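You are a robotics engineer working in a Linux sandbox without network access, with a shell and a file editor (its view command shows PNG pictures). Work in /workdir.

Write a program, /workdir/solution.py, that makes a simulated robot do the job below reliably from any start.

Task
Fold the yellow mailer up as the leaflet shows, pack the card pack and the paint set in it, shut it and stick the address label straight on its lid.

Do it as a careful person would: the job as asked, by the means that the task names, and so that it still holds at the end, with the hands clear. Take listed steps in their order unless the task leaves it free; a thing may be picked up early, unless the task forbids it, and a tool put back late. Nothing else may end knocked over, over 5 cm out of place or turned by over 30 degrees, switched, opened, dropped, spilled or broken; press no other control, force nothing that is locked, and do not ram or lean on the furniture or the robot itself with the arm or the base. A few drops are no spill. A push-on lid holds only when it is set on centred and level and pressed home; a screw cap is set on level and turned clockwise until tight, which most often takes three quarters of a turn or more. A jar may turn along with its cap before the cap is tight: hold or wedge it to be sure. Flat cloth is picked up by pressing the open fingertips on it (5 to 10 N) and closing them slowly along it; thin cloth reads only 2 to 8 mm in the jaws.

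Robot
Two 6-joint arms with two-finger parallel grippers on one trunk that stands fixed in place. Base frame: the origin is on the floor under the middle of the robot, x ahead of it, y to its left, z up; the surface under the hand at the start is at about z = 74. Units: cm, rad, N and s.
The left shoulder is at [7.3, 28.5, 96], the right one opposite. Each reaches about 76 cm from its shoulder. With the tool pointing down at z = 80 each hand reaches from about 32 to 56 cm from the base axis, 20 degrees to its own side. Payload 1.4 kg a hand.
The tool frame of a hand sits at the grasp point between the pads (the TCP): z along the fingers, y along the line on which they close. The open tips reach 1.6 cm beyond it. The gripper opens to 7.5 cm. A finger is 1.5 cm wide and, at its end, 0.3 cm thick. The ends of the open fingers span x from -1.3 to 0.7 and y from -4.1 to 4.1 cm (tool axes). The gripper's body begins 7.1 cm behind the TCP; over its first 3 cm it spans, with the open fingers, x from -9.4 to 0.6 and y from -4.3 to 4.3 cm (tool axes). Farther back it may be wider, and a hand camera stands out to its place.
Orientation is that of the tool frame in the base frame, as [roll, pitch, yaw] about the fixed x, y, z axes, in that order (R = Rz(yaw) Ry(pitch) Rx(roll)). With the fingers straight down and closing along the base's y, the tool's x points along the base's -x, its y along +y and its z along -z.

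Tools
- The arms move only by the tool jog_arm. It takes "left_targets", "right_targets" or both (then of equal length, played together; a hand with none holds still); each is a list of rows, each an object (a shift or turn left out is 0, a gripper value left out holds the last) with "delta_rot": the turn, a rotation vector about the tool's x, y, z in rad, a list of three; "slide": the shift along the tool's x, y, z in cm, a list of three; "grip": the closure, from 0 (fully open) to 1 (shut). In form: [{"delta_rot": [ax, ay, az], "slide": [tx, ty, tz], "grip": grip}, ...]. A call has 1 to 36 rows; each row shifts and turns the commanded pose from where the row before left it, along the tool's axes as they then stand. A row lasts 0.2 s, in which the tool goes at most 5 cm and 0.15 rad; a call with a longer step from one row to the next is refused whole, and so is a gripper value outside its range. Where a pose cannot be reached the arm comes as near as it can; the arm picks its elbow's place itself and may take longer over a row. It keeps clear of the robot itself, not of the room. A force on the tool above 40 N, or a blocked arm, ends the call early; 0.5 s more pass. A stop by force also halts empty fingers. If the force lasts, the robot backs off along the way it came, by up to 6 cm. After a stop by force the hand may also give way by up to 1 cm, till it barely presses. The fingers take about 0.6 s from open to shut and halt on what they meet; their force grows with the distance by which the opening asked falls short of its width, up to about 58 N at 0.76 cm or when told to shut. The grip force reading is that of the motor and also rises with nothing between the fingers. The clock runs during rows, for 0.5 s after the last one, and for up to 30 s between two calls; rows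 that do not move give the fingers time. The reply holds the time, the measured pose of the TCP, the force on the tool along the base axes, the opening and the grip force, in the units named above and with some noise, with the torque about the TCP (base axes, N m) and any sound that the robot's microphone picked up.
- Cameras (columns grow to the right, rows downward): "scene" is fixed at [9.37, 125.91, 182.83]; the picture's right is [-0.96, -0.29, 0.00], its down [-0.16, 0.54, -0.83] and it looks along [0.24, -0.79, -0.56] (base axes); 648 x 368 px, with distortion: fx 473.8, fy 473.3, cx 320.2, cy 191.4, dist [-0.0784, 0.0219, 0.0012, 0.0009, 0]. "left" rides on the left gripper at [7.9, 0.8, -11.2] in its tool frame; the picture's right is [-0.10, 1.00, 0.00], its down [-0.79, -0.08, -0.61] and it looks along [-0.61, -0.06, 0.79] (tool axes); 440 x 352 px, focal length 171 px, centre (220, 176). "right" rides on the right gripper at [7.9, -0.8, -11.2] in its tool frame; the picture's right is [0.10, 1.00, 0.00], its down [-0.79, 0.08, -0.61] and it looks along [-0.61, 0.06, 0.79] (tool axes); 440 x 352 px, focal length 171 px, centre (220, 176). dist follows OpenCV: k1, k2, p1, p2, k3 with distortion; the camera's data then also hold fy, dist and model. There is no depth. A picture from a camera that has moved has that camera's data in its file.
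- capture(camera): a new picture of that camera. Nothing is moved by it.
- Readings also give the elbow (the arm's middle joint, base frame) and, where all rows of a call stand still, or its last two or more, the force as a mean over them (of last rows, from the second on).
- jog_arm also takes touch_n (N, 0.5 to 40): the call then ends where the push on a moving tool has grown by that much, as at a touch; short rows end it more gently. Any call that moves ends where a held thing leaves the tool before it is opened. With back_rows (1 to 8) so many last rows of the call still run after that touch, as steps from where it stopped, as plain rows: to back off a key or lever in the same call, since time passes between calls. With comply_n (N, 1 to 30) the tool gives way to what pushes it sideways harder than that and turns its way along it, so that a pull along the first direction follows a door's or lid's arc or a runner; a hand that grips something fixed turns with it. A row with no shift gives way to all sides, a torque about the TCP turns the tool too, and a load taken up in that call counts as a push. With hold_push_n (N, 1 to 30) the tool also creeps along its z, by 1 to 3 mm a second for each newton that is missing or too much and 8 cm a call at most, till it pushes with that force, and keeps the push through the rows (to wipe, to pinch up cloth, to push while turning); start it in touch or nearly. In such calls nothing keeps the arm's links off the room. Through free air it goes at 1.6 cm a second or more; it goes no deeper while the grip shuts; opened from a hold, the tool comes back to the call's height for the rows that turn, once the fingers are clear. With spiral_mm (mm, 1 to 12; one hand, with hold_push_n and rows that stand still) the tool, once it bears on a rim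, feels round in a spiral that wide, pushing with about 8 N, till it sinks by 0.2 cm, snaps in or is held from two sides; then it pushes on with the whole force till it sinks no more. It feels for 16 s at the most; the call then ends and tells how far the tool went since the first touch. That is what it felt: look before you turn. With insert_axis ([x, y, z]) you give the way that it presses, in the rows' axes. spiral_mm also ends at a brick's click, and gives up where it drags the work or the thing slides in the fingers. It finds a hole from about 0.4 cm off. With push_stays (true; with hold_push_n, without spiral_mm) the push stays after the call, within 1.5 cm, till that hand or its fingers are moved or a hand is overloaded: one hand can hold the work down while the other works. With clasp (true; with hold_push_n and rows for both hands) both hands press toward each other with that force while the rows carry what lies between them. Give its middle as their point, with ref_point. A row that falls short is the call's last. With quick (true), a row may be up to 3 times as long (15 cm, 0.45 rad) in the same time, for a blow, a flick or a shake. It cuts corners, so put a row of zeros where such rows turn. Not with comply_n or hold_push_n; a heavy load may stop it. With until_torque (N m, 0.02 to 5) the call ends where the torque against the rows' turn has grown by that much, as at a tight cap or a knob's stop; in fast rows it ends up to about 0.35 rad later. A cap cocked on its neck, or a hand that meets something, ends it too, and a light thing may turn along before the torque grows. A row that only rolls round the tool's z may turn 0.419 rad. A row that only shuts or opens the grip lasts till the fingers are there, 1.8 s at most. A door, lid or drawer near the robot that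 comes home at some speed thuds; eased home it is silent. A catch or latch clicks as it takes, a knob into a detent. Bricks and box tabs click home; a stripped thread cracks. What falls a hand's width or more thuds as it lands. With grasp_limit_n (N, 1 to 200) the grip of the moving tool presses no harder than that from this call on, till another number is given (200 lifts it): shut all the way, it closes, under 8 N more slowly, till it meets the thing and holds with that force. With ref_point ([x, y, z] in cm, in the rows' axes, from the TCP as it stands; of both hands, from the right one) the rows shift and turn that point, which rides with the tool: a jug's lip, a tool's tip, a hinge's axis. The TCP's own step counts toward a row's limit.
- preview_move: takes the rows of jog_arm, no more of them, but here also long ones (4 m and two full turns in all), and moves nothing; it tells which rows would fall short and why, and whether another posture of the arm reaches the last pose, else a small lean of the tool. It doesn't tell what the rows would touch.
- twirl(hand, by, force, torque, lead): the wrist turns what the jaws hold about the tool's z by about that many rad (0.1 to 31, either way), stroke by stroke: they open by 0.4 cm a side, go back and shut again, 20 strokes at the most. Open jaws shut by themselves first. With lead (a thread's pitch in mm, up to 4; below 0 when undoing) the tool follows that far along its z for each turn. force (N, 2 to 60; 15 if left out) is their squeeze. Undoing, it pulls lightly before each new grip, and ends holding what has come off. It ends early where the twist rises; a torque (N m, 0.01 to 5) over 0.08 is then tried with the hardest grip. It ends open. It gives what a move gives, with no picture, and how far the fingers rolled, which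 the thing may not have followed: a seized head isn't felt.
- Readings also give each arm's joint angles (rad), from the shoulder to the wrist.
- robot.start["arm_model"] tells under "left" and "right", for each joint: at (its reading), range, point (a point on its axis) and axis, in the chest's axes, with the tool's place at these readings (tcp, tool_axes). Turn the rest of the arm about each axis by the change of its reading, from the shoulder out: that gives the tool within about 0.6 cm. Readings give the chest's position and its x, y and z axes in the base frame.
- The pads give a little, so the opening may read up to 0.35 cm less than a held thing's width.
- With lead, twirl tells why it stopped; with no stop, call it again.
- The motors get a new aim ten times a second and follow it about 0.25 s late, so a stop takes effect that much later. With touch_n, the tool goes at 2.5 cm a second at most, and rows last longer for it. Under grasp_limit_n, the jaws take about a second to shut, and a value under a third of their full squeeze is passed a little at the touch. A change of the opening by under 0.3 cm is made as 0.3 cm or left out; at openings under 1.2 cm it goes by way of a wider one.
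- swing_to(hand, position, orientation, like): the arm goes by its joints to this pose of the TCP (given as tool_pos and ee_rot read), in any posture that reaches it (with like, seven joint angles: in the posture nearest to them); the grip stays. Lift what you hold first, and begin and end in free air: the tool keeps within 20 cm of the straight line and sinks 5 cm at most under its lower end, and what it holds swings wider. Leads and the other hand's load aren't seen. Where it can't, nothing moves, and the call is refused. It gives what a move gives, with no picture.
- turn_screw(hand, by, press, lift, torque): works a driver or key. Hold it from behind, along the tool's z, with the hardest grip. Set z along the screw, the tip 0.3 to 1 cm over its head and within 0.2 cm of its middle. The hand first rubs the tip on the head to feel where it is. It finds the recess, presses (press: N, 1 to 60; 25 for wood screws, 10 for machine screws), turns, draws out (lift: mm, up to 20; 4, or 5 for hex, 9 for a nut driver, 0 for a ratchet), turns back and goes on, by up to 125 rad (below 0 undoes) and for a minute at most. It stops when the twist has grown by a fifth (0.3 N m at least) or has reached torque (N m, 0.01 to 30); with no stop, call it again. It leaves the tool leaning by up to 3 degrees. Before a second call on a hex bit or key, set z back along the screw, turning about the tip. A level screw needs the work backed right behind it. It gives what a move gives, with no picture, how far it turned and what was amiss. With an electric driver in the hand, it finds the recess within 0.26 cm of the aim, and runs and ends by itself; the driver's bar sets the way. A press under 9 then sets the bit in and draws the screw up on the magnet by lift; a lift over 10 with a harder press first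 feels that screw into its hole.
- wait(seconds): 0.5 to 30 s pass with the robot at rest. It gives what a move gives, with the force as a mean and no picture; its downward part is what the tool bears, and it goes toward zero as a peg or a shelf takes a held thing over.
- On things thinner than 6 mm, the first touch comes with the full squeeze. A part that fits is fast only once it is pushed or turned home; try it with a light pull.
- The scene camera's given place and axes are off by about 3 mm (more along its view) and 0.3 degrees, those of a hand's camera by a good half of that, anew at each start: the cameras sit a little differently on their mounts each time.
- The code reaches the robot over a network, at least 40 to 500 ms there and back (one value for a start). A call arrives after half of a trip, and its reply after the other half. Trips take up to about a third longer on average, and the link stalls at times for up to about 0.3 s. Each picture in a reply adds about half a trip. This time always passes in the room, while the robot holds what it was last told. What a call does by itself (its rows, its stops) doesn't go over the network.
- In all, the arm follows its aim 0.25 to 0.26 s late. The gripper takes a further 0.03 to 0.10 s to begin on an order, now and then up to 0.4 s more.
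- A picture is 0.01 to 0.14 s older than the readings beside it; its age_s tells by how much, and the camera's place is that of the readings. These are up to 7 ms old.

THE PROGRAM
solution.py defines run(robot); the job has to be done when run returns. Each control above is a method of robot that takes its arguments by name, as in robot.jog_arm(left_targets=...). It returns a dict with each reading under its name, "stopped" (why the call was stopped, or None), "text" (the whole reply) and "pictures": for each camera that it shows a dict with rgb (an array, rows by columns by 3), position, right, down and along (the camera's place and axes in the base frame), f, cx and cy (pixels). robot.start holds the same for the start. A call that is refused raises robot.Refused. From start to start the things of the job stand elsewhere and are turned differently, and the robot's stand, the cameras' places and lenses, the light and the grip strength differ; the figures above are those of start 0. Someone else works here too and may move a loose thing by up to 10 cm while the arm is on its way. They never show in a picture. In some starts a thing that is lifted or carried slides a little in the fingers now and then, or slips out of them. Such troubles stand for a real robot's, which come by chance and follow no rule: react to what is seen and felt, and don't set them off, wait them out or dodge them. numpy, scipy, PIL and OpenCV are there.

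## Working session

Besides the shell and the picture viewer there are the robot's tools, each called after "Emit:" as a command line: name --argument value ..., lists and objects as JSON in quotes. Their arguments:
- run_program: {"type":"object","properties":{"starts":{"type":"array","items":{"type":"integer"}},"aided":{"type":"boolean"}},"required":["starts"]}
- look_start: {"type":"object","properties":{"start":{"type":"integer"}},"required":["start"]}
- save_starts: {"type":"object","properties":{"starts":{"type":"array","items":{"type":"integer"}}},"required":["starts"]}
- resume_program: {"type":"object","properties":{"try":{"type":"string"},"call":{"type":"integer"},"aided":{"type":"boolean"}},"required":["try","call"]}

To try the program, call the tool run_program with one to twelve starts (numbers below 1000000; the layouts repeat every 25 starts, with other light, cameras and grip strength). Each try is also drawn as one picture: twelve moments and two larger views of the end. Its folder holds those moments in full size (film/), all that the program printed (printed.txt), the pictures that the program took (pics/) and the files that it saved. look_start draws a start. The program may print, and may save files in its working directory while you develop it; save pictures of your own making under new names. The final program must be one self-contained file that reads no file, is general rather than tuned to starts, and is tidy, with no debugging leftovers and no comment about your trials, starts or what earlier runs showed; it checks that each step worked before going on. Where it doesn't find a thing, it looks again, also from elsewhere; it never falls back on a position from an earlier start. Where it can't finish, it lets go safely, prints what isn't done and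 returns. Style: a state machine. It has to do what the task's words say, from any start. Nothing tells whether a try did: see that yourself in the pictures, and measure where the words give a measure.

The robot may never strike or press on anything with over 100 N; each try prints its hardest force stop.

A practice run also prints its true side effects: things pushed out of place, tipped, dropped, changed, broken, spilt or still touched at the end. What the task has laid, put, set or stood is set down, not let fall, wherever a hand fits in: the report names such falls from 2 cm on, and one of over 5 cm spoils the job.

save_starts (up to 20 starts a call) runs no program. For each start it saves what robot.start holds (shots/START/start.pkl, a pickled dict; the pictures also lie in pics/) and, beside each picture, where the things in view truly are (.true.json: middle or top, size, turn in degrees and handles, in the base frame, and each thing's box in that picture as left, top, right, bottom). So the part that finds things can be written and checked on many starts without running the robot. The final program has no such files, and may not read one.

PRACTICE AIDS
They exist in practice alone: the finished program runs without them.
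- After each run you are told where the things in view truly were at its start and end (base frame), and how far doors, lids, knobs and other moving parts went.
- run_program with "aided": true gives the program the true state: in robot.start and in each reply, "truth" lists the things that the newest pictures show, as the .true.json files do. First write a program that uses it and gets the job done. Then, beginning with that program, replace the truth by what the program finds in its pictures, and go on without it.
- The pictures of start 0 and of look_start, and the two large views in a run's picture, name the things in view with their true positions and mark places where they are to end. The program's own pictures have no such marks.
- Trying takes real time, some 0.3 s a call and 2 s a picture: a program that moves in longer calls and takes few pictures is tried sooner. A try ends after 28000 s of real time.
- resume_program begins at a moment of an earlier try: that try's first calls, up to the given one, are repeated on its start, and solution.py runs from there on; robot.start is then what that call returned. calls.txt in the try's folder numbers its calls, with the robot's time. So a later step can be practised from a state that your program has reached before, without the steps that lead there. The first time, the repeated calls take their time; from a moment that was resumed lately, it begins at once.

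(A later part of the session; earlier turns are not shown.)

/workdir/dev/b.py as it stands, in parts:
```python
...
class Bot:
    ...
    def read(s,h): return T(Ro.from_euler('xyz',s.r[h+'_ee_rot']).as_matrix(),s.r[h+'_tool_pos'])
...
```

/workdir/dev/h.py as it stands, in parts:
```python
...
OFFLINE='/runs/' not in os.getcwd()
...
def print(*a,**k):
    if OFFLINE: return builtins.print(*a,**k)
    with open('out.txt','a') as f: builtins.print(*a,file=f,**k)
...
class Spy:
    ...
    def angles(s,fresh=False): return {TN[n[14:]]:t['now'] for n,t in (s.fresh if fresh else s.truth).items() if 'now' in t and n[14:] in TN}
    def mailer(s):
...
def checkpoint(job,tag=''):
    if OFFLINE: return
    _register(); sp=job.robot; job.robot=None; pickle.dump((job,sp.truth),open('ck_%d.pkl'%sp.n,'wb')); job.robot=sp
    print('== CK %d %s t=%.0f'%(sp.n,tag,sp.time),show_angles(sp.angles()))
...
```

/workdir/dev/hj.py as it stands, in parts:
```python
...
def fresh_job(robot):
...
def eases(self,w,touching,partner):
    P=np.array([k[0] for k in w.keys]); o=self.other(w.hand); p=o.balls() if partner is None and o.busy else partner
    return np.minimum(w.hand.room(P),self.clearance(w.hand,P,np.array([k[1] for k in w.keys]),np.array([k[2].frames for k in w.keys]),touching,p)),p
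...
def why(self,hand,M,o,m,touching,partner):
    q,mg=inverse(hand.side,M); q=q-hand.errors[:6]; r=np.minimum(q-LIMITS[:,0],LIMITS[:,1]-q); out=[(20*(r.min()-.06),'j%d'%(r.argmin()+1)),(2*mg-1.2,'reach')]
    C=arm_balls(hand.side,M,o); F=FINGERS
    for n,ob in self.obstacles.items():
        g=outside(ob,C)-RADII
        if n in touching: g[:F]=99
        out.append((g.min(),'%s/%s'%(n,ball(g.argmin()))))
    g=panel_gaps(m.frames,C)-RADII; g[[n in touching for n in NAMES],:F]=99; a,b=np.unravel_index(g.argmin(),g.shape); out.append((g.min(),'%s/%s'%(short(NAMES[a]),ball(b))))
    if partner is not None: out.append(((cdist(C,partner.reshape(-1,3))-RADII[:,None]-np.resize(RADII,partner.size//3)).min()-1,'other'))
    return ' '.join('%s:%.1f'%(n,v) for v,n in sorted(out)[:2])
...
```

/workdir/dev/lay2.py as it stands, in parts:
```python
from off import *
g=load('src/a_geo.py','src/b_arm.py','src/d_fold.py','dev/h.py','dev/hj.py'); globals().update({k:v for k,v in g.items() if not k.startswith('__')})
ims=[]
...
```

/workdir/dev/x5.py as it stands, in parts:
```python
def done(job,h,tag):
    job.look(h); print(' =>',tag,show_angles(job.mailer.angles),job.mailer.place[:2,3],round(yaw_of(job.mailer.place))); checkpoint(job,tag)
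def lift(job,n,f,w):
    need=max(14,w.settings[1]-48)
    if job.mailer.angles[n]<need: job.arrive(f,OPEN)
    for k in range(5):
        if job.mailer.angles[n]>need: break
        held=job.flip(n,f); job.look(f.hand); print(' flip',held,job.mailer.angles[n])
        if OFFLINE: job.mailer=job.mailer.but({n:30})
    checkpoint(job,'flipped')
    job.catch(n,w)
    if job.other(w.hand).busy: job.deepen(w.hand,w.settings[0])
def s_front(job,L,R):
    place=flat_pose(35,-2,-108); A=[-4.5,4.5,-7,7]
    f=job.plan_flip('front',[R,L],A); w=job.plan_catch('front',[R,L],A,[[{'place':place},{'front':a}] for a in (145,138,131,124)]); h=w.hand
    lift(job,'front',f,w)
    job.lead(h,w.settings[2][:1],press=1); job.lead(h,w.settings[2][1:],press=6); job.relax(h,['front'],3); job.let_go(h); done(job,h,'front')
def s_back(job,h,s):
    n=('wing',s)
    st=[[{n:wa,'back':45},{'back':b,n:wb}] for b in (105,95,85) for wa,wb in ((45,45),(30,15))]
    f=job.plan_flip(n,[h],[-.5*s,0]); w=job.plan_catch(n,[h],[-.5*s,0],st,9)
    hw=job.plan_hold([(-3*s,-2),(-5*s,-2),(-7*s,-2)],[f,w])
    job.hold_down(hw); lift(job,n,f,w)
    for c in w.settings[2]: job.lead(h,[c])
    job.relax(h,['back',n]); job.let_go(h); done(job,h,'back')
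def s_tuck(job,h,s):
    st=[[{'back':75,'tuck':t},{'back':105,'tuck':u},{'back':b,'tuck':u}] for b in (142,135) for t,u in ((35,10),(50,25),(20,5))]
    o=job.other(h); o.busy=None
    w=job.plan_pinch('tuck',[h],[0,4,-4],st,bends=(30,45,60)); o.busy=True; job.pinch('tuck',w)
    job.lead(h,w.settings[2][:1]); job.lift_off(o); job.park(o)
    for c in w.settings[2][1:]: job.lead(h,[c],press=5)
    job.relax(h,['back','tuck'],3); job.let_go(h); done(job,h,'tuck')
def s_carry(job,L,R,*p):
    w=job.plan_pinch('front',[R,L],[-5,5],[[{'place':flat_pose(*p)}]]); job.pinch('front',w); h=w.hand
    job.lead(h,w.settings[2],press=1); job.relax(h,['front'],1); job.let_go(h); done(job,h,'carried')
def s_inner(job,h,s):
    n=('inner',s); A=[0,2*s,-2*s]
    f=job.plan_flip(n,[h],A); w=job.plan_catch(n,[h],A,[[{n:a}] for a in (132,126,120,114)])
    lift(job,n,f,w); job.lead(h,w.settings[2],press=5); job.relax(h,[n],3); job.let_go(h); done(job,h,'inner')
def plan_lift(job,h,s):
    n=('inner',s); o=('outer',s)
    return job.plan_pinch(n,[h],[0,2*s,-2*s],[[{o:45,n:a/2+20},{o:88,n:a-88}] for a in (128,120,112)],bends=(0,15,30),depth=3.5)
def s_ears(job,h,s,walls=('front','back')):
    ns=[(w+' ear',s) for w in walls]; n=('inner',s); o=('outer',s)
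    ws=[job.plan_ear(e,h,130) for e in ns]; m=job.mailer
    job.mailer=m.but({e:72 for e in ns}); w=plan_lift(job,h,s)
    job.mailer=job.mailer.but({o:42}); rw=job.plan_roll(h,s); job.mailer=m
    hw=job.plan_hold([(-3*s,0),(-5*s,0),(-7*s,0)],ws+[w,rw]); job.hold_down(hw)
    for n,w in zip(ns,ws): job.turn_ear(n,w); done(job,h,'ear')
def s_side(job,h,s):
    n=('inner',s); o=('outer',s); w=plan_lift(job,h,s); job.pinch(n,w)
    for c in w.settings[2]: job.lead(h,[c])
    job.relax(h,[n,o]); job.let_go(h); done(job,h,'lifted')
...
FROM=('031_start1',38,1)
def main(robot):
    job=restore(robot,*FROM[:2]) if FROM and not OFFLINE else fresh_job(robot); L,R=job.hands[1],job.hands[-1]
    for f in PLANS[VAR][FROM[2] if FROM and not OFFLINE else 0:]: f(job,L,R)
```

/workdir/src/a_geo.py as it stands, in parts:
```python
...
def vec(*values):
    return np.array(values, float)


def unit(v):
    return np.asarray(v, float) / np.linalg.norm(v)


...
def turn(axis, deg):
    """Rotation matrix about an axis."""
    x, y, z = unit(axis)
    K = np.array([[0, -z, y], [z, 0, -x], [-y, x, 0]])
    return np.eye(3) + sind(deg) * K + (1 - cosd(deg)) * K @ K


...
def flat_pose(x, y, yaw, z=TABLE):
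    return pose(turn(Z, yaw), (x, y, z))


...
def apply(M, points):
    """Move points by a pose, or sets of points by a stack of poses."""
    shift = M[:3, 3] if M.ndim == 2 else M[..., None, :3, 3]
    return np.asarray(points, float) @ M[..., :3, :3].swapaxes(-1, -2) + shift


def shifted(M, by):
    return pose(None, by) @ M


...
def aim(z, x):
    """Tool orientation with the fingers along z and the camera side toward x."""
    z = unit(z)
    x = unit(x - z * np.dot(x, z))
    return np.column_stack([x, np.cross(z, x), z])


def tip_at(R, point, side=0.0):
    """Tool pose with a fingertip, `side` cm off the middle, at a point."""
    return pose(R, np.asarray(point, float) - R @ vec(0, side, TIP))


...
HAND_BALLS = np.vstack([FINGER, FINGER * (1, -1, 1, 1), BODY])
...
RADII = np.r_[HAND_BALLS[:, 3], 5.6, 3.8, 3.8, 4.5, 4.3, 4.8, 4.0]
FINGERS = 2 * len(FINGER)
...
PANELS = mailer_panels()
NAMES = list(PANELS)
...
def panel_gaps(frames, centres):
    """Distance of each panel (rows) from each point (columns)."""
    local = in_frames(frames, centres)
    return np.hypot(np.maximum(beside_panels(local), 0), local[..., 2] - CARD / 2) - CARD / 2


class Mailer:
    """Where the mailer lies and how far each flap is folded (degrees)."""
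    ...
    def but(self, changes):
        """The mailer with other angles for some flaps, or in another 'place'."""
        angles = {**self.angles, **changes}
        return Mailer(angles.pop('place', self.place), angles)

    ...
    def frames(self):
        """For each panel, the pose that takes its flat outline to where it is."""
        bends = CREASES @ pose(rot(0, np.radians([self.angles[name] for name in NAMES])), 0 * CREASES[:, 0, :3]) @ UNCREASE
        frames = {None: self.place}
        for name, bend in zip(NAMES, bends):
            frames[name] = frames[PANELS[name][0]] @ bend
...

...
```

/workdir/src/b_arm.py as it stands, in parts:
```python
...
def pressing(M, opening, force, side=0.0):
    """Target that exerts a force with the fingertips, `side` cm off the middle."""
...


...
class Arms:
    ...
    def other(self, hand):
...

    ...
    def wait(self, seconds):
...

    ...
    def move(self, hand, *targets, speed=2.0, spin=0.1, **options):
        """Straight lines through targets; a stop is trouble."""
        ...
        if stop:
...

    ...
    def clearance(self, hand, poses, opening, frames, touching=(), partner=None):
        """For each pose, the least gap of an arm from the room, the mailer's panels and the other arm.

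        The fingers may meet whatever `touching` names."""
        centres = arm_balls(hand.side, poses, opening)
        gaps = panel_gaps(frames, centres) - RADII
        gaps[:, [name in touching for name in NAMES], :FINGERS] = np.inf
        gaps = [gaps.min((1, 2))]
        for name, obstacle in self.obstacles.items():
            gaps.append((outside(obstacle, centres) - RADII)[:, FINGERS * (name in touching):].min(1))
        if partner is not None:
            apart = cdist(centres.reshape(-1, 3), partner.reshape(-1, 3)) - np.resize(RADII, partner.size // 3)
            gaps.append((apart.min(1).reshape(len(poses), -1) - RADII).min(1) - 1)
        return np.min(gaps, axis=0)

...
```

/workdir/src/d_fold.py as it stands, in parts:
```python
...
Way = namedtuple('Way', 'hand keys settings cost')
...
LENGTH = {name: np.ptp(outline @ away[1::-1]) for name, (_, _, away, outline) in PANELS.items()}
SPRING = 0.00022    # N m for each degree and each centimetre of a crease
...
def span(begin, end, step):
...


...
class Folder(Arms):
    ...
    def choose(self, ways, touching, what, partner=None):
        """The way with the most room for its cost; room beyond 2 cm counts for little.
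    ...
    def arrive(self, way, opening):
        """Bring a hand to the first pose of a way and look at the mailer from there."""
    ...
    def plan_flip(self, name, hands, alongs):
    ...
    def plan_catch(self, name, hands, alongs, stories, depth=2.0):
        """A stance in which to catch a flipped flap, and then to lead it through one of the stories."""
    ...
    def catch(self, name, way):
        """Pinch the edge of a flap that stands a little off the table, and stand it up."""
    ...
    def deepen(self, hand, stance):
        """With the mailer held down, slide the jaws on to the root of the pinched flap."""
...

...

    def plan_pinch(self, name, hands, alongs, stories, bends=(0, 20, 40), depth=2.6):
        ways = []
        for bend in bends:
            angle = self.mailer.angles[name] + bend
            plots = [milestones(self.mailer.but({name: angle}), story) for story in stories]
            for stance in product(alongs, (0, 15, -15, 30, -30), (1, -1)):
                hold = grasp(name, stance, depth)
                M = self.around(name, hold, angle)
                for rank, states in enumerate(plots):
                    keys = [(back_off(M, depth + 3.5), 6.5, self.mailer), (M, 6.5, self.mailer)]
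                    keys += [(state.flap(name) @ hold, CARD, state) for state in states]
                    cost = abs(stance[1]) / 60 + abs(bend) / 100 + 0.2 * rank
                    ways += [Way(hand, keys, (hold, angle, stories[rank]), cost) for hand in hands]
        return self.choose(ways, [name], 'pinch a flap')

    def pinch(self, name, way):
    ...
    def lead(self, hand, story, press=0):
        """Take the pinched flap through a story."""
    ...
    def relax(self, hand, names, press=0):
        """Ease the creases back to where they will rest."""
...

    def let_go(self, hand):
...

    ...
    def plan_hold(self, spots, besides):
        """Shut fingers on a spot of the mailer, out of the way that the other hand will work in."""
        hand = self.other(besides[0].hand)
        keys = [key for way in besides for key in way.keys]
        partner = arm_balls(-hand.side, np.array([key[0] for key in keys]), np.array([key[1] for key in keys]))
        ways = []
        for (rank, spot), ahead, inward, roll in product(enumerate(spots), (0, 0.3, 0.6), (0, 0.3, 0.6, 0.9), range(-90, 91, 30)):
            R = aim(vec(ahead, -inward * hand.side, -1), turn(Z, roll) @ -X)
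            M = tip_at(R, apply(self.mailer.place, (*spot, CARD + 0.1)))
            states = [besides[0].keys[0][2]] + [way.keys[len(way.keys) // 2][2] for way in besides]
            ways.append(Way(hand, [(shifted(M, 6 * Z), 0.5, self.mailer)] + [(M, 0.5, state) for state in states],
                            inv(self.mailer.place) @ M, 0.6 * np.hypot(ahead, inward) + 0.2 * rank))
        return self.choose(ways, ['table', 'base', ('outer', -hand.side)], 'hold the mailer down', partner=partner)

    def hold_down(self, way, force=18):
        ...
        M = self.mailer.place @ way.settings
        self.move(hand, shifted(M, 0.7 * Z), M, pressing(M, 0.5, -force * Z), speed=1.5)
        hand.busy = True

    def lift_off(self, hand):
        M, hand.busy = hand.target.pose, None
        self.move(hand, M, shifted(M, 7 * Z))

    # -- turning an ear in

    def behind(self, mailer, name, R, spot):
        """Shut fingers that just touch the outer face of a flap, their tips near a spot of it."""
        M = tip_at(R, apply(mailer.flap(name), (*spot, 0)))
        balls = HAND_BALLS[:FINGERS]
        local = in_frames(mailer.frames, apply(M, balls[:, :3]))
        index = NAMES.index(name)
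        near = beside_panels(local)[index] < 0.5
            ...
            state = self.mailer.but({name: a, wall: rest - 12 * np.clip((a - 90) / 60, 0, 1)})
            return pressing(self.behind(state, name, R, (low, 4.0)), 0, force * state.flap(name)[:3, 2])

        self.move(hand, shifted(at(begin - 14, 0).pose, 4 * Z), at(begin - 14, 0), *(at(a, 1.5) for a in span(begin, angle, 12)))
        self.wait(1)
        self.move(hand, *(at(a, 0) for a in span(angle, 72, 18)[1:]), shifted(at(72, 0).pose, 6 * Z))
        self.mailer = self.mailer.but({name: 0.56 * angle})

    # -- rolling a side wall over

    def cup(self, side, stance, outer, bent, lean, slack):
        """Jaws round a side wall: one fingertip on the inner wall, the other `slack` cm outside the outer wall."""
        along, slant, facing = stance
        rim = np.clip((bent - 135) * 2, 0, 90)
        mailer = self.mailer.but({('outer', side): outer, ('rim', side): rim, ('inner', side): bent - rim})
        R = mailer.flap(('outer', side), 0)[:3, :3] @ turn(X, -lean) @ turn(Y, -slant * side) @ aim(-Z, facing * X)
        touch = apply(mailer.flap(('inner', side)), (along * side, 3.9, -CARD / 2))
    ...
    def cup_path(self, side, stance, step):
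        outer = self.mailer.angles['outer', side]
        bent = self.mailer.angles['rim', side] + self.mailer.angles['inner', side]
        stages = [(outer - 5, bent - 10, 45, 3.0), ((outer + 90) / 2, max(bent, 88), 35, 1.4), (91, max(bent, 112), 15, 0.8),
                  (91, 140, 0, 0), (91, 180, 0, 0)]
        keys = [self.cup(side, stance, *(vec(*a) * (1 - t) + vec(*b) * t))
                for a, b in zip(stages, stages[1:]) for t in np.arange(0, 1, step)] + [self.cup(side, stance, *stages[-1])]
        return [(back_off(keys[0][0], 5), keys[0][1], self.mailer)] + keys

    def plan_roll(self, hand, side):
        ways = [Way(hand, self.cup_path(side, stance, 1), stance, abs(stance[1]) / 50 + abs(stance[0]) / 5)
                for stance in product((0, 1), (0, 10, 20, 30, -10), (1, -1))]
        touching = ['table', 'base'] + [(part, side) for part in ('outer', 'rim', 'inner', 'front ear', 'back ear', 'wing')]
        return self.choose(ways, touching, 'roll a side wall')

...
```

Emit:
resume_program --try "031_start1" --call 38 --aided true

```text
start 1: the program ran to its end; ended at 183 s after 70 calls; force stops 0; side effects: none; picture: runs/033_start1/film.png
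truly, at the start (base frame, cm): yellow mailer middle [36.7, 1.4, 74.1], turned -88.0 degrees; card pack middle [44.5, -31.8, 76.0], turned -172.0 degrees; yellow mailer inside top [37.1, 1.4, 74.3], turned -88.0 degrees; paint set middle [45.1, -41.8, 76.0], turned -179.0 degrees; address label middle [42.7, 30.3, 81.5], turned -73.0 degrees; yellow mailer left front ear middle [27.6, 12.8, 74.1], turned to -0.0 degrees (shut 90.0, open 0.0); yellow mailer left outer wall middle [36.4, 13.8, 74.1], turned to -0.0 degrees (shut 90.0, open 0.0); yellow mailer left wall top middle [36.3, 17.2, 74.1], turned to 0.0 degrees (shut 90.0, open 0.0); yellow mailer front wall middle [27.8, 1.2, 74.1], turned to 0.0 degrees (shut 90.0, open 0.0); yellow mailer left inner wall middle [36.2, 20.5, 74.1], turned to 0.0 degrees (shut 90.0, open 0.0); yellow mailer left back ear middle [45.2, 13.3, 74.1], turned to 0.0 degrees (shut 90.0, open 0.0); yellow mailer back wall middle [45.7, 1.7, 74.1], turned to -0.0 degrees (shut 90.0, open 0.0); yellow mailer right inner wall middle [37.2, -17.7, 74.1], turned to 0.0 degrees (shut 90.0, open 0.0); yellow mailer right wall top middle [37.1, -14.3, 74.1], turned to 0.0 degrees (shut 90.0, open 0.0); yellow mailer right front ear middle [28.2, -10.4, 74.1], turned to -0.0 degrees (shut 90.0, open 0.0); yellow mailer right outer wall middle [37.1, -11.0, 74.1], turned to -0.0 degrees (shut 90.0, open 0.0)
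truly, at the end (base frame, cm): yellow mailer middle [40.4, 0.0, 74.1], turned -90.0 degrees; card pack middle [44.5, -31.8, 76.0], turned -172.0 degrees; yellow mailer inside top [40.8, 0.0, 74.3], turned -90.0 degrees; paint set middle [45.1, -41.8, 76.0], turned -179.0 degrees; address label middle [42.7, 30.3, 81.5], turned -73.0 degrees; yellow mailer right inner wall middle [40.4, -11.6, 82.3], turned to 64.8 degrees (shut 90.0, open 0.0); yellow mailer right wall top middle [40.4, -13.0, 79.5], turned to 1.3 degrees (shut 90.0, open 0.0); yellow mailer right front ear middle [36.0, -9.5, 77.7], turned to 78.8 degrees (shut 90.0, open 0.0); yellow mailer left outer wall middle [40.5, 12.4, 74.2], turned to 0.6 degrees (shut 90.0, open 0.0); yellow mailer left front ear middle [33.6, 11.6, 76.9], turned to -1.1 degrees (shut 90.0, open 0.0); yellow mailer right outer wall middle [40.4, -11.1, 76.7], turned to 55.5 degrees (shut 90.0, open 0.0); yellow mailer left wall top middle [40.5, 15.7, 74.2], turned to 0.0 degrees (shut 90.0, open 0.0); yellow mailer front wall middle [33.6, 0.0, 77.0], turned to 71.5 degrees (shut 90.0, open 0.0); yellow mailer left back ear middle [49.3, 11.5, 74.2], turned to 1.0 degrees (shut 90.0, open 0.0); yellow mailer left inner wall middle [40.5, 19.1, 74.3], turned to 0.0 degrees (shut 90.0, open 0.0); yellow mailer back wall middle [49.4, -0.1, 74.1], turned to 0.0 degrees (shut 90.0, open 0.0)
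truly, parts that move: yellow mailer left front ear turns from 90 (shut) to 0 (open) degrees: -0 at the start, -1.1 to -0 on the way, -1.1 at the end; yellow mailer left outer wall turns from 90 (shut) to 0 (open) degrees: -0 at the start, -0 to 1.3 on the way, 0.6 at the end; yellow mailer left wall top turns from 90 (shut) to 0 (open) degrees: 0 at the start, 0 to 0 on the way, 0 at the end; yellow mailer front wall turns from 90 (shut) to 0 (open) degrees: 0 at the start, 0 to 92.1 on the way, 71.5 at the end; yellow mailer left inner wall turns from 90 (shut) to 0 (open) degrees: 0 at the start, 0 to 0 on the way, 0 at the end; yellow mailer left back ear turns from 90 (shut) to 0 (open) degrees: 0 at the start, 0 to 1 on the way, 1 at the end; yellow mailer back wall turns from 90 (shut) to 0 (open) degrees: -0 at the start, -0.1 to 1 on the way, 0 at the end; yellow mailer right inner wall turns from 90 (shut) to 0 (open) degrees: 0 at the start, -0.1 to 125.7 on the way, 64.8 at the end
```

```bash
cd /workdir; dev/lg 033_start1 'carried'
```

```text
 => carried fr=73 [40.5  0. ] -90
== CK 49 carried t=82 fr=73
 > flip a flap right ((2, 0, 1), 42) cost 0.9 k2 ba/finger6:3.1 j4:3.5
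 > catch a flap right ((2, 12, 1), 63, (Ri=132)) cost 1.6 k1 goods/finger4:1.9 Rfe/finger0:5.5
#60 99s r [17.9 -2.1 2.7] m[0.64 -0.09 0.36] 1.0° F [3 -2 18] o6.22 Ri=42 Rr=6 
#61 100s r [19.1 -2 3 ] m[0.25 -0.05 -0.21] 0.5° F [-2 2 -1] o7.50 Ri=16 Rr=1 
 flip True 15.6
== CK 62 flipped t=100 fr=73 Ri=16
#67 108s r [20.2 -2.3 1.3] m[-0.62 -0.25 0.27] 2.2° F [1 -1 3] o1.74 Ri=21 
#68 110s r [17.7 -2.1 4.5] m[-0.41 -0.1 0.14] 1.7° F [0 1 -2] o0.22 Ri=48 Rr=11 Ro=2 |box -0.3 -0.2 0.0 1° t0 
#70 116s r [12.8 -2.2 3.5] m[-0.1 -0.21 -0.06] 0.6° F [3 -2 4] o0.22 Ri=126 Ro=-0 Rr=7 
#71 120s r [17.5 -2.1 4.3] m[-0.14 -0.11 -0.23] 0.2° F [-1 0 2] o0.22 Ri=71 Rr=0 
#72 122s r [19.8 -3.5 10.8] m[-0.09 -0.05 -0.21] 0.2° F [1 0 -0] o3.02 Ri=64 
 => inner fr=73 Ri=64 [40.5  0.2] -90
== CK 73 inner t=122 fr=73 Ri=64
 > turn an ear in right (yaw 150 tilt 0, -0.4, 130) cost 0.7 k1 table/finger0:2.3 fr/finger7:2.3
 > pinch a flap right (at -1.6 4.1 slant 15 f1, 79.1, (Ro=45 Ri=80, Ro=88 Ri=32)) cost 1.3 k1 table/finger0:2.3 Ro/finger0:3.3
 > roll a side wall right (0, 0, 1) cost 0.3 k5 Rr/body:4.5 table/body:11.0
 > hold the mailer down left xy -7.8 0.0 yaw -67 tilt 31 cost 1.5 k1 other:2.5 Lbe/finger9:3.5
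#80 139s r [6.4 -4.3 3.8] m[-0.25 -0.22 -0.19] 0.4° F [2 -2 1] o0.00 Rfe=140 fr=64 
#82 143s r [11.1 -3.3 9.5] m[-0 0.02 -0.22] 0.4° F [-0 0 -1] o0.00 Rfe=77 
 => ear fr=64 Rfe=77 Ri=64 [40.5  0.2] -90
== CK 83 ear t=143 fr=64 Ri=64 Rfe=77
 > pinch a flap right (at 0.4 4.1 slant 15 f1, 79.0, (Ro=45 Ri=80, Ro=88 Ri=32)) cost 1.3 k1 table/finger0:2.3 Ro/finger0:3.3
#87 152s r [16.8 0.5 2.5] m[-1.29 0.53 0.37] 3.2° F [-1 -1 2] o0.25 Ri=75 
#88 154s r [16.4 0.4 2.6] m[-0.19 0.42 -0 ] 1.0° F [0 1 -1] o0.21 Rr=2 
#90 158s r [12.8 0.1 7 ] m[0.09 0.11 0.01] 0.8° F [4 -3 -0] o0.21 Ri=78 Rr=4 Ro=42 
#91 160s r [7.8 0.2 9.2] m[-0.44 0.17 0.1 ] 1.4° F [5 -3 -1] o0.21 Ri=29 Rr=-2 Ro=91 Rfe=91 
#92 161s r [13.9 0.3 7.4] m[-0.06 0.25 0.05] 1.2° F [-2 3 -0] o0.21 Ri=54 Ro=45 Rfe=77 
#93 164s r [13.1 -1.9 14 ] m[-0.06 -0.13 -0.09] 0.3° F [-1 -0 -2] o3.01 Ro=43 
 => lifted fr=64 Rfe=77 Ro=43 Ri=54 [40.4  0.1] -90
== CK 94 lifted t=164 fr=64 Ri=54 Rfe=77 Ro=43
 > roll a side wall right (0, 0, 1) cost 0.3 k5 Rr/body:4.5 table/body:11.0
#97 169s r [15.8 -0.1 6.5] m[-0.23 -0.14 -0.33] 0.3° F [1 3 -2] o5.59 Ri=58 Rr=0 
#98 170s r [12 -0.3 6.4] m[-0.12 -0.27 -0.52] 0.7° F [1 1 -0] o5.88 Rr=3 Ri=83 Ro=60 
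#99 171s r [9.6 -0.3 5.8] m[0.19 -0.28 -0.29] 0.9° F [1 0 2] o5.28 Rr=5 Ri=98 Ro=76 Rfe=82 
#100 172s r [7.4 -0.3 5.6] m[-0.21 -0.27 0.57] 1.1° F [2 -2 4] o4.40 Ri=96 Ro=93 Rfe=118 fr=68 
#101 174s r [6.9 -0.3 5.7] m[-0.92 -0.3 1.31] 2.9° F [0 -1 5] o3.72 Rr=-1 Ri=101 Ro=96 Rfe=125 fr=69 
#102 175s r [6.8 -0.3 5.7] m[-1.26 -0.32 2.15] 4.3° F [-0 -2 11] o3.67 Rfe=127 
#104 177s r [6.9 -0.3 5.7] m[-1.98 -0.25 3.35] 4.7° F [-3 0 16] o3.65 Ro=98 
#105 179s r [7.8 -0.1 5.2] m[-1.13 -0.15 2.82] 3.1° F [1 -2 8] o7.48 Rr=6 Ri=94 Ro=101 Rfe=139 fr=74 
#106 180s r [8.7 -0 10.2] m[-0.22 -0.03 -0.14] 0.7° F [0 -1 -1] o7.48 Ri=65 Rr=1 Rfe=79 Ro=56 fr=72 
 => rolled fr=72 Rfe=79 Ro=56 Ri=65 [40.4  0. ] -90
== CK 108 rolled t=182 fr=72 Ri=65 Rfe=79 Ro=56
```

View /workdir/runs/033_start1/film.png

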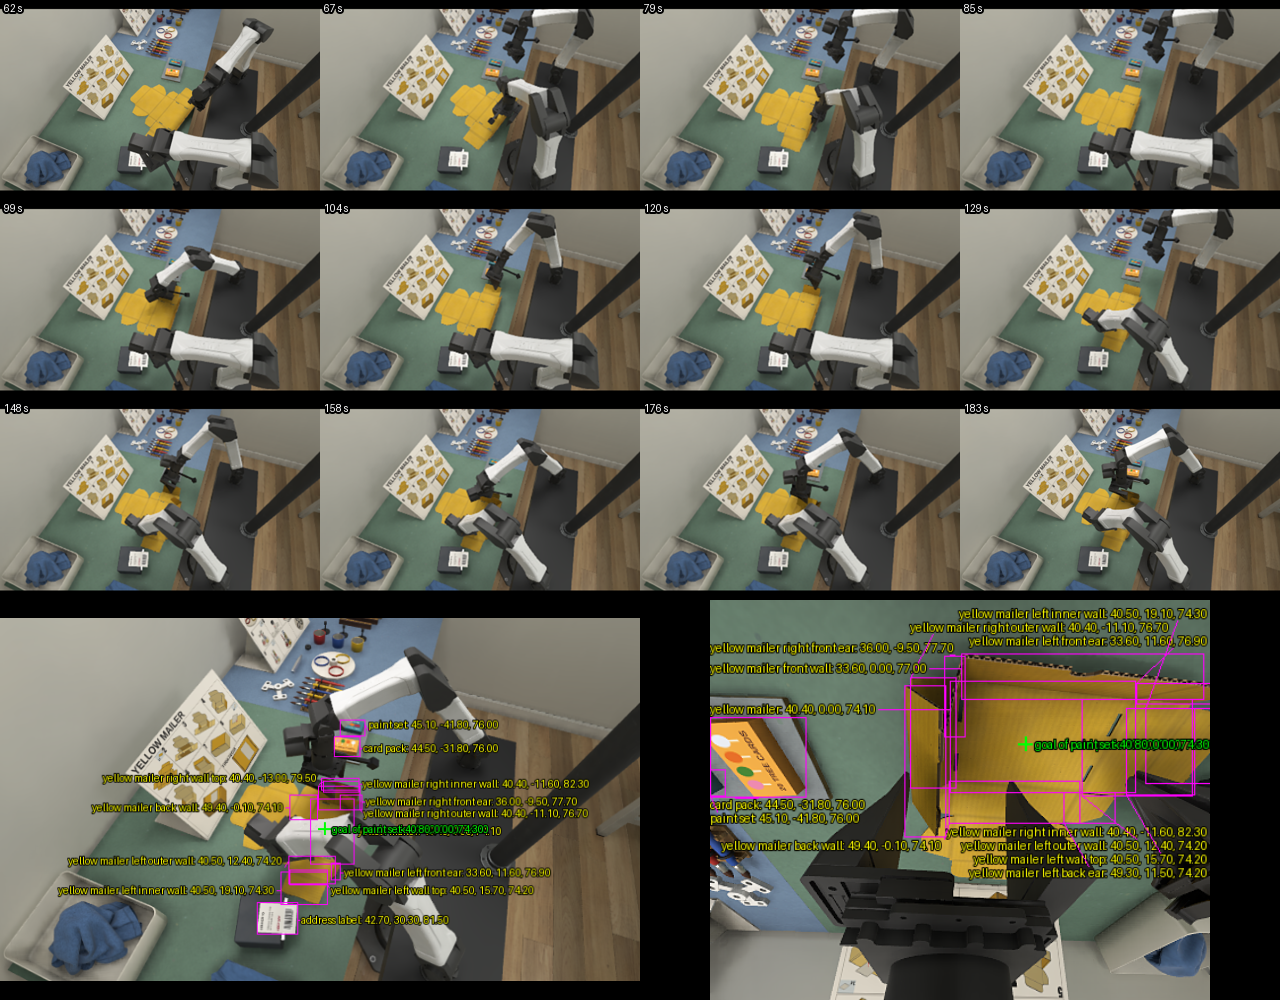

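```bash
cd /workdir; python3 - <<'E'
s=open('src/d_fold.py').read()
a=s.index("    # -- turning an ear in"); b=s.index("    # -- rolling a side wall over")
s=s[:a]+'''    # -- sweeping a flap round with shut fingers

    def behind(self, mailer, name, R, spot):
        """Shut fingers that just touch the outer face of a flap, their tips near a spot of it."""
        flap, index = mailer.flap(name), NAMES.index(name)
        away = unit(np.maximum(-flap[:3, 2], (-1, -1, 0)))
        M, shifts = tip_at(R, apply(flap, (*spot, 0))), np.arange(0, 8, 0.05)
        balls = apply(M, HAND_BALLS[:FINGERS, :3]) + shifts[:, None, None] * away
        gaps = panel_gaps(mailer.frames, balls.reshape(-1, 3))[index].reshape(-1, FINGERS) - RADII[:FINGERS]
        return shifted(M, shifts[gaps.min(1) < 0].max(initial=0) * away)

    def swept(self, name, angle):
        """The mailer with a flap pushed to an angle; a wall gives a little when its ear is pushed."""
        parent = PANELS[name][0]
        give = 8 * np.clip((angle - 90) / 60, 0, 1) * (parent != 'base')
        return self.mailer.but({name: angle, parent: self.mailer.angles[parent] - give})

    def plan_sweep(self, name, hand, angle, spot):
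        states = [self.swept(name, a) for a in np.linspace(self.mailer.angles[name] - 14, angle, 5)]
        ways = []
        for ahead, inward, roll in product((0, 0.2, 0.4), (0, 0.2, 0.4), range(-90, 91, 30)):
            R = aim(vec(ahead, -inward * hand.side, -1), turn(Z, roll) @ -X)
            keys = [(self.behind(state, name, R, spot), 0, state) for state in states]
            ways.append(Way(hand, [(shifted(keys[0][0], 5 * Z), 0, self.mailer)] + keys, (R, spot, angle), np.hypot(ahead, inward)))
        return self.choose(ways, [name, 'table'], 'sweep a flap round')

    def sweep(self, name, way):
        hand, (R, spot, angle) = way.hand, way.settings
        self.arrive(way, 0)
        begin, rest = self.mailer.angles[name], 0.58 * angle

        def at(a, rest):
            state = self.swept(name, a)
            force = SPRING * LENGTH[name] * np.clip(a - rest, 0, 7 + 0.42 * a) / spot[1] * 100
            return pressing(self.behind(state, name, R, spot), 0, force * state.flap(name)[:3, 2])

        start = at(begin - 14, begin)
        self.move(hand, shifted(start.pose, 4 * Z), start, *(at(a, begin) for a in span(begin, angle, 12)))
        self.wait(1)
        self.move(hand, *(at(a, rest) for a in span(angle, rest - 12, 18)[1:]), shifted(at(rest - 12, rest).pose, 6 * Z))
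        self.mailer = self.mailer.but({name: rest})

'''+s[b:]
s=s.replace("((outer + 90) / 2, max(bent, 88), 35, 1.4), (91, max(bent, 112), 15, 0.8)","(91, max(bent, 80), 40, 1.0), (91, max(bent, 112), 15, 0.8)")
s=s.replace("bends=(0, 20, 40), depth=2.6):","bends=(0, 20, 40), depth=2.6, slants=(0, 15, -15, 30, -30)):").replace("for stance in product(alongs, (0, 15, -15, 30, -30), (1, -1)):","for stance in product(alongs, slants, (1, -1)):")
open('src/d_fold.py','w').write(s)
s=open('dev/x5.py').read()
a=s.index('def s_front'); b=s.index('def main')
s=s[:a]+'''def s_front(job,L,R):
    place=flat_pose(39,0,-90); A=[-4.5,4.5,-7,7]
    f=job.plan_flip('front',[R,L],A); w=job.plan_catch('front',[R,L],A,[[{'place':place},{'front':a}] for a in (120,110,100)]); h=w.hand
    lift(job,'front',f,w)
    job.lead(h,w.settings[2][:1],press=1); job.lead(h,w.settings[2][1:],press=6); job.relax(h,['front'],3); job.let_go(h); done(job,h,'front')
def s_pre(job,h,n,A):
    f=job.plan_flip(n,[h],A); w=job.plan_catch(n,[h],A,[[{n:a}] for a in (138,132,126,120,114)])
    lift(job,n,f,w); job.lead(h,w.settings[2],press=5); job.relax(h,[n],3); job.let_go(h); done(job,h,'prebent')
def plan_lift(job,h,s):
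    n=('inner',s); o=('outer',s)
    return job.plan_pinch(n,[h],[0,2*s,-2*s],[[{o:45,n:a/2+20},{o:88,n:a-88}] for a in (128,120,112)],bends=(0,15,30),depth=3.5)
def s_hold(job,h,s):
    m=job.mailer; e=('front ear',s); ws=[]
    if m.angles['front']<80: ws+=[job.plan_sweep('front',h,160,(-4*s,4.8))]; job.mailer=m.but({'front':92})
    ws+=[job.plan_sweep(e,h,135,(-.4*s,4))]; job.mailer=job.mailer.but({e:75}); ws+=[plan_lift(job,h,s)]
    if m.angles['back']>70: job.mailer=job.mailer.but({('outer',s):43}); ws+=[job.plan_roll(h,s)]
    job.mailer=m
    job.hold_down(job.plan_hold([(-3*s,y) for y in (0,2.5)]+[(-5*s,y) for y in (0,2.5)]+[(-7*s,y) for y in (0,2.5)],ws),22); checkpoint(job,'held')
def s_crush(job,h,s): job.sweep('front',job.plan_sweep('front',h,160,(-4*s,4.8))); done(job,h,'crushed')
def s_ear(job,h,s): e=('front ear',s); job.sweep(e,job.plan_sweep(e,h,135,(-.4*s,4))); done(job,h,'ear')
def s_side(job,h,s):
    n=('inner',s); o=('outer',s); w=plan_lift(job,h,s); job.pinch(n,w)
    for c in w.settings[2]: job.lead(h,[c])
    job.relax(h,[n,o]); job.let_go(h); done(job,h,'lifted')
def s_hoist(job,h,s):
    e=('back ear',s); job.lift_off(h)
    for k in range(4):
        w=job.plan_pinch(e,[h],[0],[[{'back':b}] for b in (93,85,78,70,62,55,48)],bends=(0,15),depth=3.2,slants=[-s*a for a in (0,10,20,30,40,50)]+[s*a for a in (10,20,30,40,50)])
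        job.pinch(e,w); b=w.settings[2][0]['back']
        for a in span(job.mailer.angles['back'],b,25)[1:]: job.lead(h,[{'back':a}],press=5)
        if b>90: break
        job.relax(h,['back',e],2); job.let_go(h); done(job,h,'hoisted')
    job.lead(h,[{'back':93}],press=12); checkpoint(job,'back up')
def s_roll(job,h,s):
    job.roll(s,job.plan_roll(h,s)); o=job.other(h); (job.lift_off if o.busy is True else job.let_go)(o); done(job,h,'rolled')
    if OFFLINE: job.mailer=job.mailer.but({(p,s):90 for p in ('outer','rim','inner','front ear','back ear')})
PLAN=[s_front]+[eval('lambda j,L,R:'+c) for c in """s_pre(j,R,('inner',1),[0,2,-2]);s_pre(j,R,('back ear',1),[0,1,-1]);s_pre(j,L,('inner',-1),[0,2,-2]);s_pre(j,L,('back ear',-1),[0,1,-1])
s_hold(j,R,1);s_crush(j,R,1);s_ear(j,R,1);s_side(j,R,1);s_hoist(j,L,-1);s_roll(j,R,1)
s_hold(j,L,-1);s_ear(j,L,-1);s_side(j,L,-1);s_roll(j,L,-1)""".replace('\\n',';').split(';')]
PLANS={0:PLAN}
FROM=None
'''+s[b:]
s=s.replace("if job.other(w.hand).busy: job.deepen(w.hand,w.settings[0])\n","").replace("    job.catch(n,w)\n    def","    job.catch(n,w)\ndef")
open('dev/x5.py','w').write(s)
s=open('src/d_fold.py').read()
s=s.replace("""            states = [besides[0].keys[0][2]] + [way.keys[len(way.keys) // 2][2] for way in besides]
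""","").replace("        ways = []\n        for (rank, spot)","        ways, states = [], list({id(key[2]): key[2] for key in keys}.values())[::2] + [way.keys[-1][2] for way in besides]\n        for (rank, spot)")
open('src/d_fold.py','w').write(s)
E
cd dev; ./o x5.py
```

```text
 > flip a flap left ((4.5, 25, 1), 48) cost 1.2 k2 j4:3.0 Lo/finger4:3.1
 > catch a flap left ((-4.5, 0, 1), 77, (, fr=100)) cost 2.9 k1 trunk/link1:1.4 Rfe/finger1:3.3
 flip False 0.0
 => front fr=51 [39.  0.] -90
 > flip a flap right ((2, 0, 1), 42) cost 0.9 k2 ba/finger6:3.1 j4:4.4
 > catch a flap right ((2, 12, 1), 63, (Ri=138)) cost 1.5 k1 goods/finger6:2.0 Rfe/finger0:5.9
 flip False 0.0
 => prebent fr=51 Ri=73 [39.  0.] -90
 > flip a flap right ((0, 12, 1), 30) cost 2.2 k2 Rw/finger1:1.8 reach:2.1
 > catch a flap right ((-1, 25, 1), 55, (Rbe=126)) cost 3.1 k1 Ri/cam:0.7 goods/finger11:6.0
 flip False 0.0
 => prebent fr=51 Rbe=66 Ri=73 [39.  0.] -90
 > flip a flap left ((-2, -25, -1), 48) cost 2.7 k1 feeder/finger9:0.8 Lfe/finger0:3.1
 > catch a flap left ((-2, -25, -1), 77, (Li=138)) cost 4.0 k1 feeder/finger9:0.6 trunk/cam:4.8
 flip False 0.0
 => prebent fr=51 Rbe=66 Ri=73 Li=73 [39.  0.] -90
 > flip a flap left ((0, -12, -1), 30) cost 2.2 k2 Lw/finger1:1.8 reach:2.1
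 > catch a flap left ((1, -25, -1), 55, (Lbe=126)) cost 3.1 k1 Li/cam:0.7 feeder/body:2.5
 flip False 0.0
 => prebent fr=51 Rbe=66 Ri=73 Lbe=66 Li=73 [39.  0.] -90
 > sweep a flap round right (yaw -120 tilt 0, (-4, 4.8), 160) cost 0.7 k5 ba/finger0:2.3 table/body:10.4
 > sweep a flap round right (yaw 150 tilt 0, (-0.4, 4), 135) cost 0.7 k2 Ri/finger5:2.4 trunk/cam:6.8
 > pinch a flap right (at 2.0 4.0 slant -0 f1, 73.03999999999999, (Ro=45 Ri=76, Ro=88 Ri=24)) cost 1.2 k1 table/finger0:2.2 Rfe/finger1:3.1
 > hold the mailer down left xy -7.8 2.1 yaw -82 tilt 34 cost 3.6 k1 Lbe/finger9:0.6 other:1.8
 > sweep a flap round right (yaw 120 tilt 0, (-4, 4.8), 160) cost 0.7 k5 ba/finger0:2.3 other:4.9
 => crushed fr=93 Rbe=66 Ri=73 Lbe=66 Li=73 [39.  0.] -90
 > sweep a flap round right (yaw 150 tilt 0, (-0.4, 4), 135) cost 0.7 k2 Ri/finger5:2.4 trunk/cam:6.9
 => ear fr=93 Rfe=78 Rbe=66 Ri=73 Lbe=66 Li=73 [39.  0.] -90
 > pinch a flap right (at 2.0 4.0 slant -0 f1, 73.03999999999999, (Ro=45 Ri=76, Ro=88 Ri=24)) cost 1.2 k1 table/finger0:2.2 Rfe/finger0:3.4
 => lifted fr=93 Rfe=78 Rbe=66 Ro=44 Ri=41 Lbe=66 Li=73 [39.  0.] -90
 > pinch a flap left (at 0.0 3.9 slant -0 f-1, 81.08000000000001, (ba=55)) cost 2.6 k3 Lfe/cam:1.4 table/cam:2.9
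 => hoisted fr=93 ba=25 Rfe=78 Rbe=66 Ro=44 Ri=41 Lbe=66 Li=73 [39.  0.] -90
 > pinch a flap left (at 0.8 4.0 slant 30 f-1, 66.08000000000001, (ba=85)) cost 1.5 k3 Li/cam:2.2 table/cam:2.3
 => hoisted fr=93 ba=42 Rfe=78 Rbe=66 Ro=44 Ri=41 Lbe=66 Li=73 [39.  0.] -90
 > pinch a flap left (at 0.8 4.0 slant 30 f-1, 81.08000000000001, (ba=85)) cost 1.6 k3 fr/finger10:2.3 table/cam:2.5
 => hoisted fr=93 ba=42 Rfe=78 Rbe=66 Ro=44 Ri=41 Lbe=66 Li=73 [39.  0.] -90
 > pinch a flap left (at 0.8 4.0 slant 30 f-1, 81.08000000000001, (ba=85)) cost 1.6 k3 fr/finger10:2.3 table/cam:2.5
 => hoisted fr=93 ba=42 Rfe=78 Rbe=66 Ro=44 Ri=41 Lbe=66 Li=73 [39.  0.] -90
Traceback (most recent call last):
  File "/workdir/dev/offrun.py", line 3, in <module>
    g=load(*sys.argv[1:]); st=int(os.environ.get('ST',1)); g['TRUTH']=truth(st); g['VAR']=int(os.environ.get('VAR',0)); t=time.time(); g['run'](Fake(g,st)); print('cpu',time.time()-t)
                                                                                                                                       ~~~~~~~~^^^^^^^^^^^^
  File "sol", line 1014, in run
  File "sol", line 1105, in main
  File "<string>", line 1, in <lambda>
  File "sol", line 1094, in s_hoist
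  File "sol", line 795, in lead
TypeError: cannot unpack non-iterable NoneType object
```

```bash
cd /workdir; python3 - <<'E'
s=open('src/b_arm.py').read()
s=s.replace("""        The fingers may meet whatever `touching` names.\"\"\"""","""        The fingers may meet whatever `touching` names; the table stands for flat panels, too.\"\"\"""")
s=s.replace("""        gaps[:, [name in touching for name in NAMES], :FINGERS] = np.inf
""","""        met = np.array([name in touching for name in NAMES]) | ('table' in touching) & (frames[..., 2, 2] > 0.995)
        gaps[..., :FINGERS] += 99 * met[..., None]
""")
open('src/b_arm.py','w').write(s)
s=open('src/d_fold.py').read()
s=s.replace("""        parent = PANELS[name][0]
        return self.choose(ways, ['table', name, parent, PANELS[parent][0]], 'flip a flap')""","""        return self.choose(ways, ['table', name], 'flip a flap')""")
s=s.replace("""        parent = PANELS[name][0]
        return self.choose(ways, ['table', name, parent, PANELS[parent][0]], 'catch a flap')""","""        return self.choose(ways, ['table', name], 'catch a flap')""")
s=s.replace("['table', 'base', ('outer', -hand.side)]","['table']").replace("touching = ['table', 'base'] +","touching = ['table'] +")
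open('src/d_fold.py','w').write(s)
s=open('dev/hj.py').read()
s=s.replace("g[[n in touching for n in NAMES],:F]=99","g[np.array([n in touching for n in NAMES])|('table' in touching)&(m.frames[:,2,2]>.995),:F]=99")
open('dev/hj.py','w').write(s)
s=open('dev/x5.py').read()
s=s.replace("""        w=job.plan_pinch(e,[h],[0],[[{'back':b}] for b in (93,85,78,70,62,55,48)],bends=(0,15),depth=3.2,slants=[-s*a for a in (0,10,20,30,40,50)]+[s*a for a in (10,20,30,40,50)])
        job.pinch(e,w); b=w.settings[2][0]['back']
""","""        for b in (93,85,75,65,55):
            try: w=job.plan_pinch(e,[h],[0,s],[[{'back':b}]],bends=(0,15),depth=3.2,slants=[-s*a for a in (0,10,20,30,40,50)]); break
            except Trouble: pass
        job.pinch(e,w)
""")
open('dev/x5.py','w').write(s)
E
cd dev; ./o x5.py | tail -22
```

```text
 > catch a flap left ((1, -25, -1), 55, (Lbe=126)) cost 3.1 k1 Li/cam:0.7 feeder/body:2.5
 flip False 0.0
 => prebent fr=51 Rbe=66 Ri=73 Lbe=66 Li=73 [39.  0.] -90
 > sweep a flap round right (yaw -90 tilt 0, (-4, 4.8), 160) cost 0.4 k2 Rfe/finger4:4.1 trunk/body:8.2
 > sweep a flap round right (yaw 150 tilt 0, (-0.4, 4), 135) cost 0.7 k2 Ri/finger5:2.4 trunk/cam:6.8
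 > pinch a flap right (at 2.0 4.0 slant -0 f1, 73.03999999999999, (Ro=45 Ri=76, Ro=88 Ri=24)) cost 1.2 k1 table/finger0:2.2 Rfe/finger1:3.1
 > hold the mailer down left xy -7.7 1.8 yaw -75 tilt 40 cost 4.2 k0 other:0.1 Lbe/finger3:4.0
 > sweep a flap round right (yaw 120 tilt 0, (-4, 4.8), 160) cost 0.7 k2 Rfe/finger3:2.4 j6:4.6
 => crushed fr=93 Rbe=66 Ri=73 Lbe=66 Li=73 [39.  0.] -90
 > sweep a flap round right (yaw 150 tilt 0, (-0.4, 4), 135) cost 0.7 k2 Ri/finger5:2.4 trunk/cam:6.9
 => ear fr=93 Rfe=78 Rbe=66 Ri=73 Lbe=66 Li=73 [39.  0.] -90
 > pinch a flap right (at 2.0 4.0 slant -0 f1, 73.03999999999999, (Ro=45 Ri=76, Ro=88 Ri=24)) cost 1.2 k1 table/finger0:2.2 Rfe/finger0:3.4
 => lifted fr=93 Rfe=78 Rbe=66 Ro=44 Ri=41 Lbe=66 Li=73 [39.  0.] -90
  best [-4.5 -0.5 -2.  -7.7  2. ] left (at 0.3 4.0 slant 10 f-1, 81.08000000000001, (ba=93)) j4:-7.7 table/cam:-5.1
  best [-1.4  1.7  2.3 -3.8  1.7] left (at 0.3 4.0 slant 10 f-1, 66.08000000000001, (ba=85)) j4:-3.8 table/cam:-3.0
  best [ 0.9  1.7  2.9 -1.3  2.1] left (at -0.7 4.0 slant 10 f-1, 66.08000000000001, (ba=75)) table/cam:-1.3 Li/body:0.4
 > pinch a flap left (at -0.7 4.0 slant 10 f-1, 66.08000000000001, (ba=65)) cost 2.0 k0 j4:0.9 reach:1.3
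 => hoisted fr=93 ba=31 Rfe=78 Rbe=66 Ro=44 Ri=41 Lbe=66 Li=73 [39.  0.] -90
 > pinch a flap left (at 0.8 4.0 slant 30 f-1, 66.08000000000001, (ba=93)) cost 3.2 k3 table/cam:0.1 fr/body:0.7
  best [ 0.3  3.6 -0.5 -0.8 -1.2 -1.1] right (1, 20, 1) tu/link1:-1.2 j4:2.4
TROUBLE no room to roll a side wall
cpu 9.996381998062134
```

```bash
cd /workdir; cat > dev/x7.py <<'E'
def main(robot):
    job=fresh_job(robot); L,R=job.hands[1],job.hands[-1]
    touching=['table']+[(p,1) for p in ('outer','rim','inner','front ear','back ear','wing')]
    for x,y,yaw in((39,0,-90),(44,0,-90),(42,0,-80),(42,0,-100),(42,-6,-90),(42,6,-90)):
      job.mailer=Mailer(flat_pose(x,y,yaw),{'front':90,'back':91,('front ear',1):80,('back ear',1):80,('outer',1):44,('inner',1):50,('inner',-1):66,('back ear',-1):80})
      print(x,y,yaw)
      for st in product((0,1.5),(10,20,30,40),(1,)):
        w=Way(R,job.cup_path(1,st,1),st,0); e,p=eases(job,w,touching,None); j=int(np.argmin(e))
        if e.min()>-.5: print('   ',st,e.round(1),why(job,R,*w.keys[j],touching,p))
E
cd dev; ./o x7.py
```

```text
39 0 -90
44 0 -90
42 0 -80
42 0 -100
42 -6 -90
42 6 -90
cpu 0.10165095329284668
```

```bash
cd /workdir; sed -i 's/if e.min()>-.5: print/if st[0]==0 and st[1]>10: print/' dev/x7.py; cd dev; ./o x7.py
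```

```text
39 0 -90
    (0, 20, 1) [-0.4  4.  -0.9 -0.9 -1.  -0.8] tu/link1:-1.0 j4:1.4
    (0, 30, 1) [-8.9 -2.4 -1.5 -2.7 -7.2 -6.7] j4:-8.9 reach:-0.3
    (0, 40, 1) [-13.8 -12.2  -9.5  -9.   -9.5  -8.9] j4:-13.8 reach:-7.8
44 0 -90
    (0, 20, 1) [-8.9 -0.9 -0.9 -3.9 -5.3 -4.4] j4:-8.9 reach:-1.8
    (0, 30, 1) [-11.5  -9.7  -6.6  -9.  -12.  -11.2] reach:-12.0 j4:-7.3
    (0, 40, 1) [-17.8 -12.4 -14.  -15.7 -18.  -17.4] reach:-18.0 j4:-9.6
42 0 -80
    (0, 20, 1) [-10.3  -8.4  -5.1  -4.7  -5.8  -5. ] j4:-10.3 reach:-9.4
    (0, 30, 1) [-17.1 -11.2 -10.  -10.8 -12.7 -12.1] reach:-17.1 j4:-12.6
    (0, 40, 1) [-23.8 -17.1 -17.1 -17.5 -18.9 -18.6] reach:-23.8 j4:-14.7
42 0 -100
    (0, 20, 1) [ 4.2  3.6 -0.9 -0.9 -0.9 -0.8] Rw/body:-0.9 table/body:8.1
    (0, 30, 1) [-2.7  2.  -1.5 -1.5 -6.7 -6.1] j4:-6.7 reach:-3.3
    (0, 40, 1) [-12.7  -5.1  -7.7  -8.   -9.   -8.4] j4:-12.7 reach:-2.8
42 -6 -90
    (0, 20, 1) [-7.4 -1.2 -0.9 -0.9 -1.2 -1. ] j4:-7.4 reach:-0.0
    (0, 30, 1) [-12.7 -11.   -6.3  -7.3  -7.6  -7. ] j4:-12.7 reach:-7.7
    (0, 40, 1) [-14.6 -13.3 -11.   -9.8 -10.3  -9.9] j4:-14.6 reach:-14.4
42 6 -90
    (0, 20, 1) [-1.1  3.8 -0.9 -3.  -7.2 -6. ] reach:-7.2 j4:-4.6
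    (0, 30, 1) [-10.1  -8.   -4.9  -9.5 -13.5 -12.5] reach:-13.5 j4:-6.8
    (0, 40, 1) [-14.4 -11.2 -13.2 -16.3 -19.3 -18.5] reach:-19.3 j4:-9.2
cpu 0.10267138481140137
```

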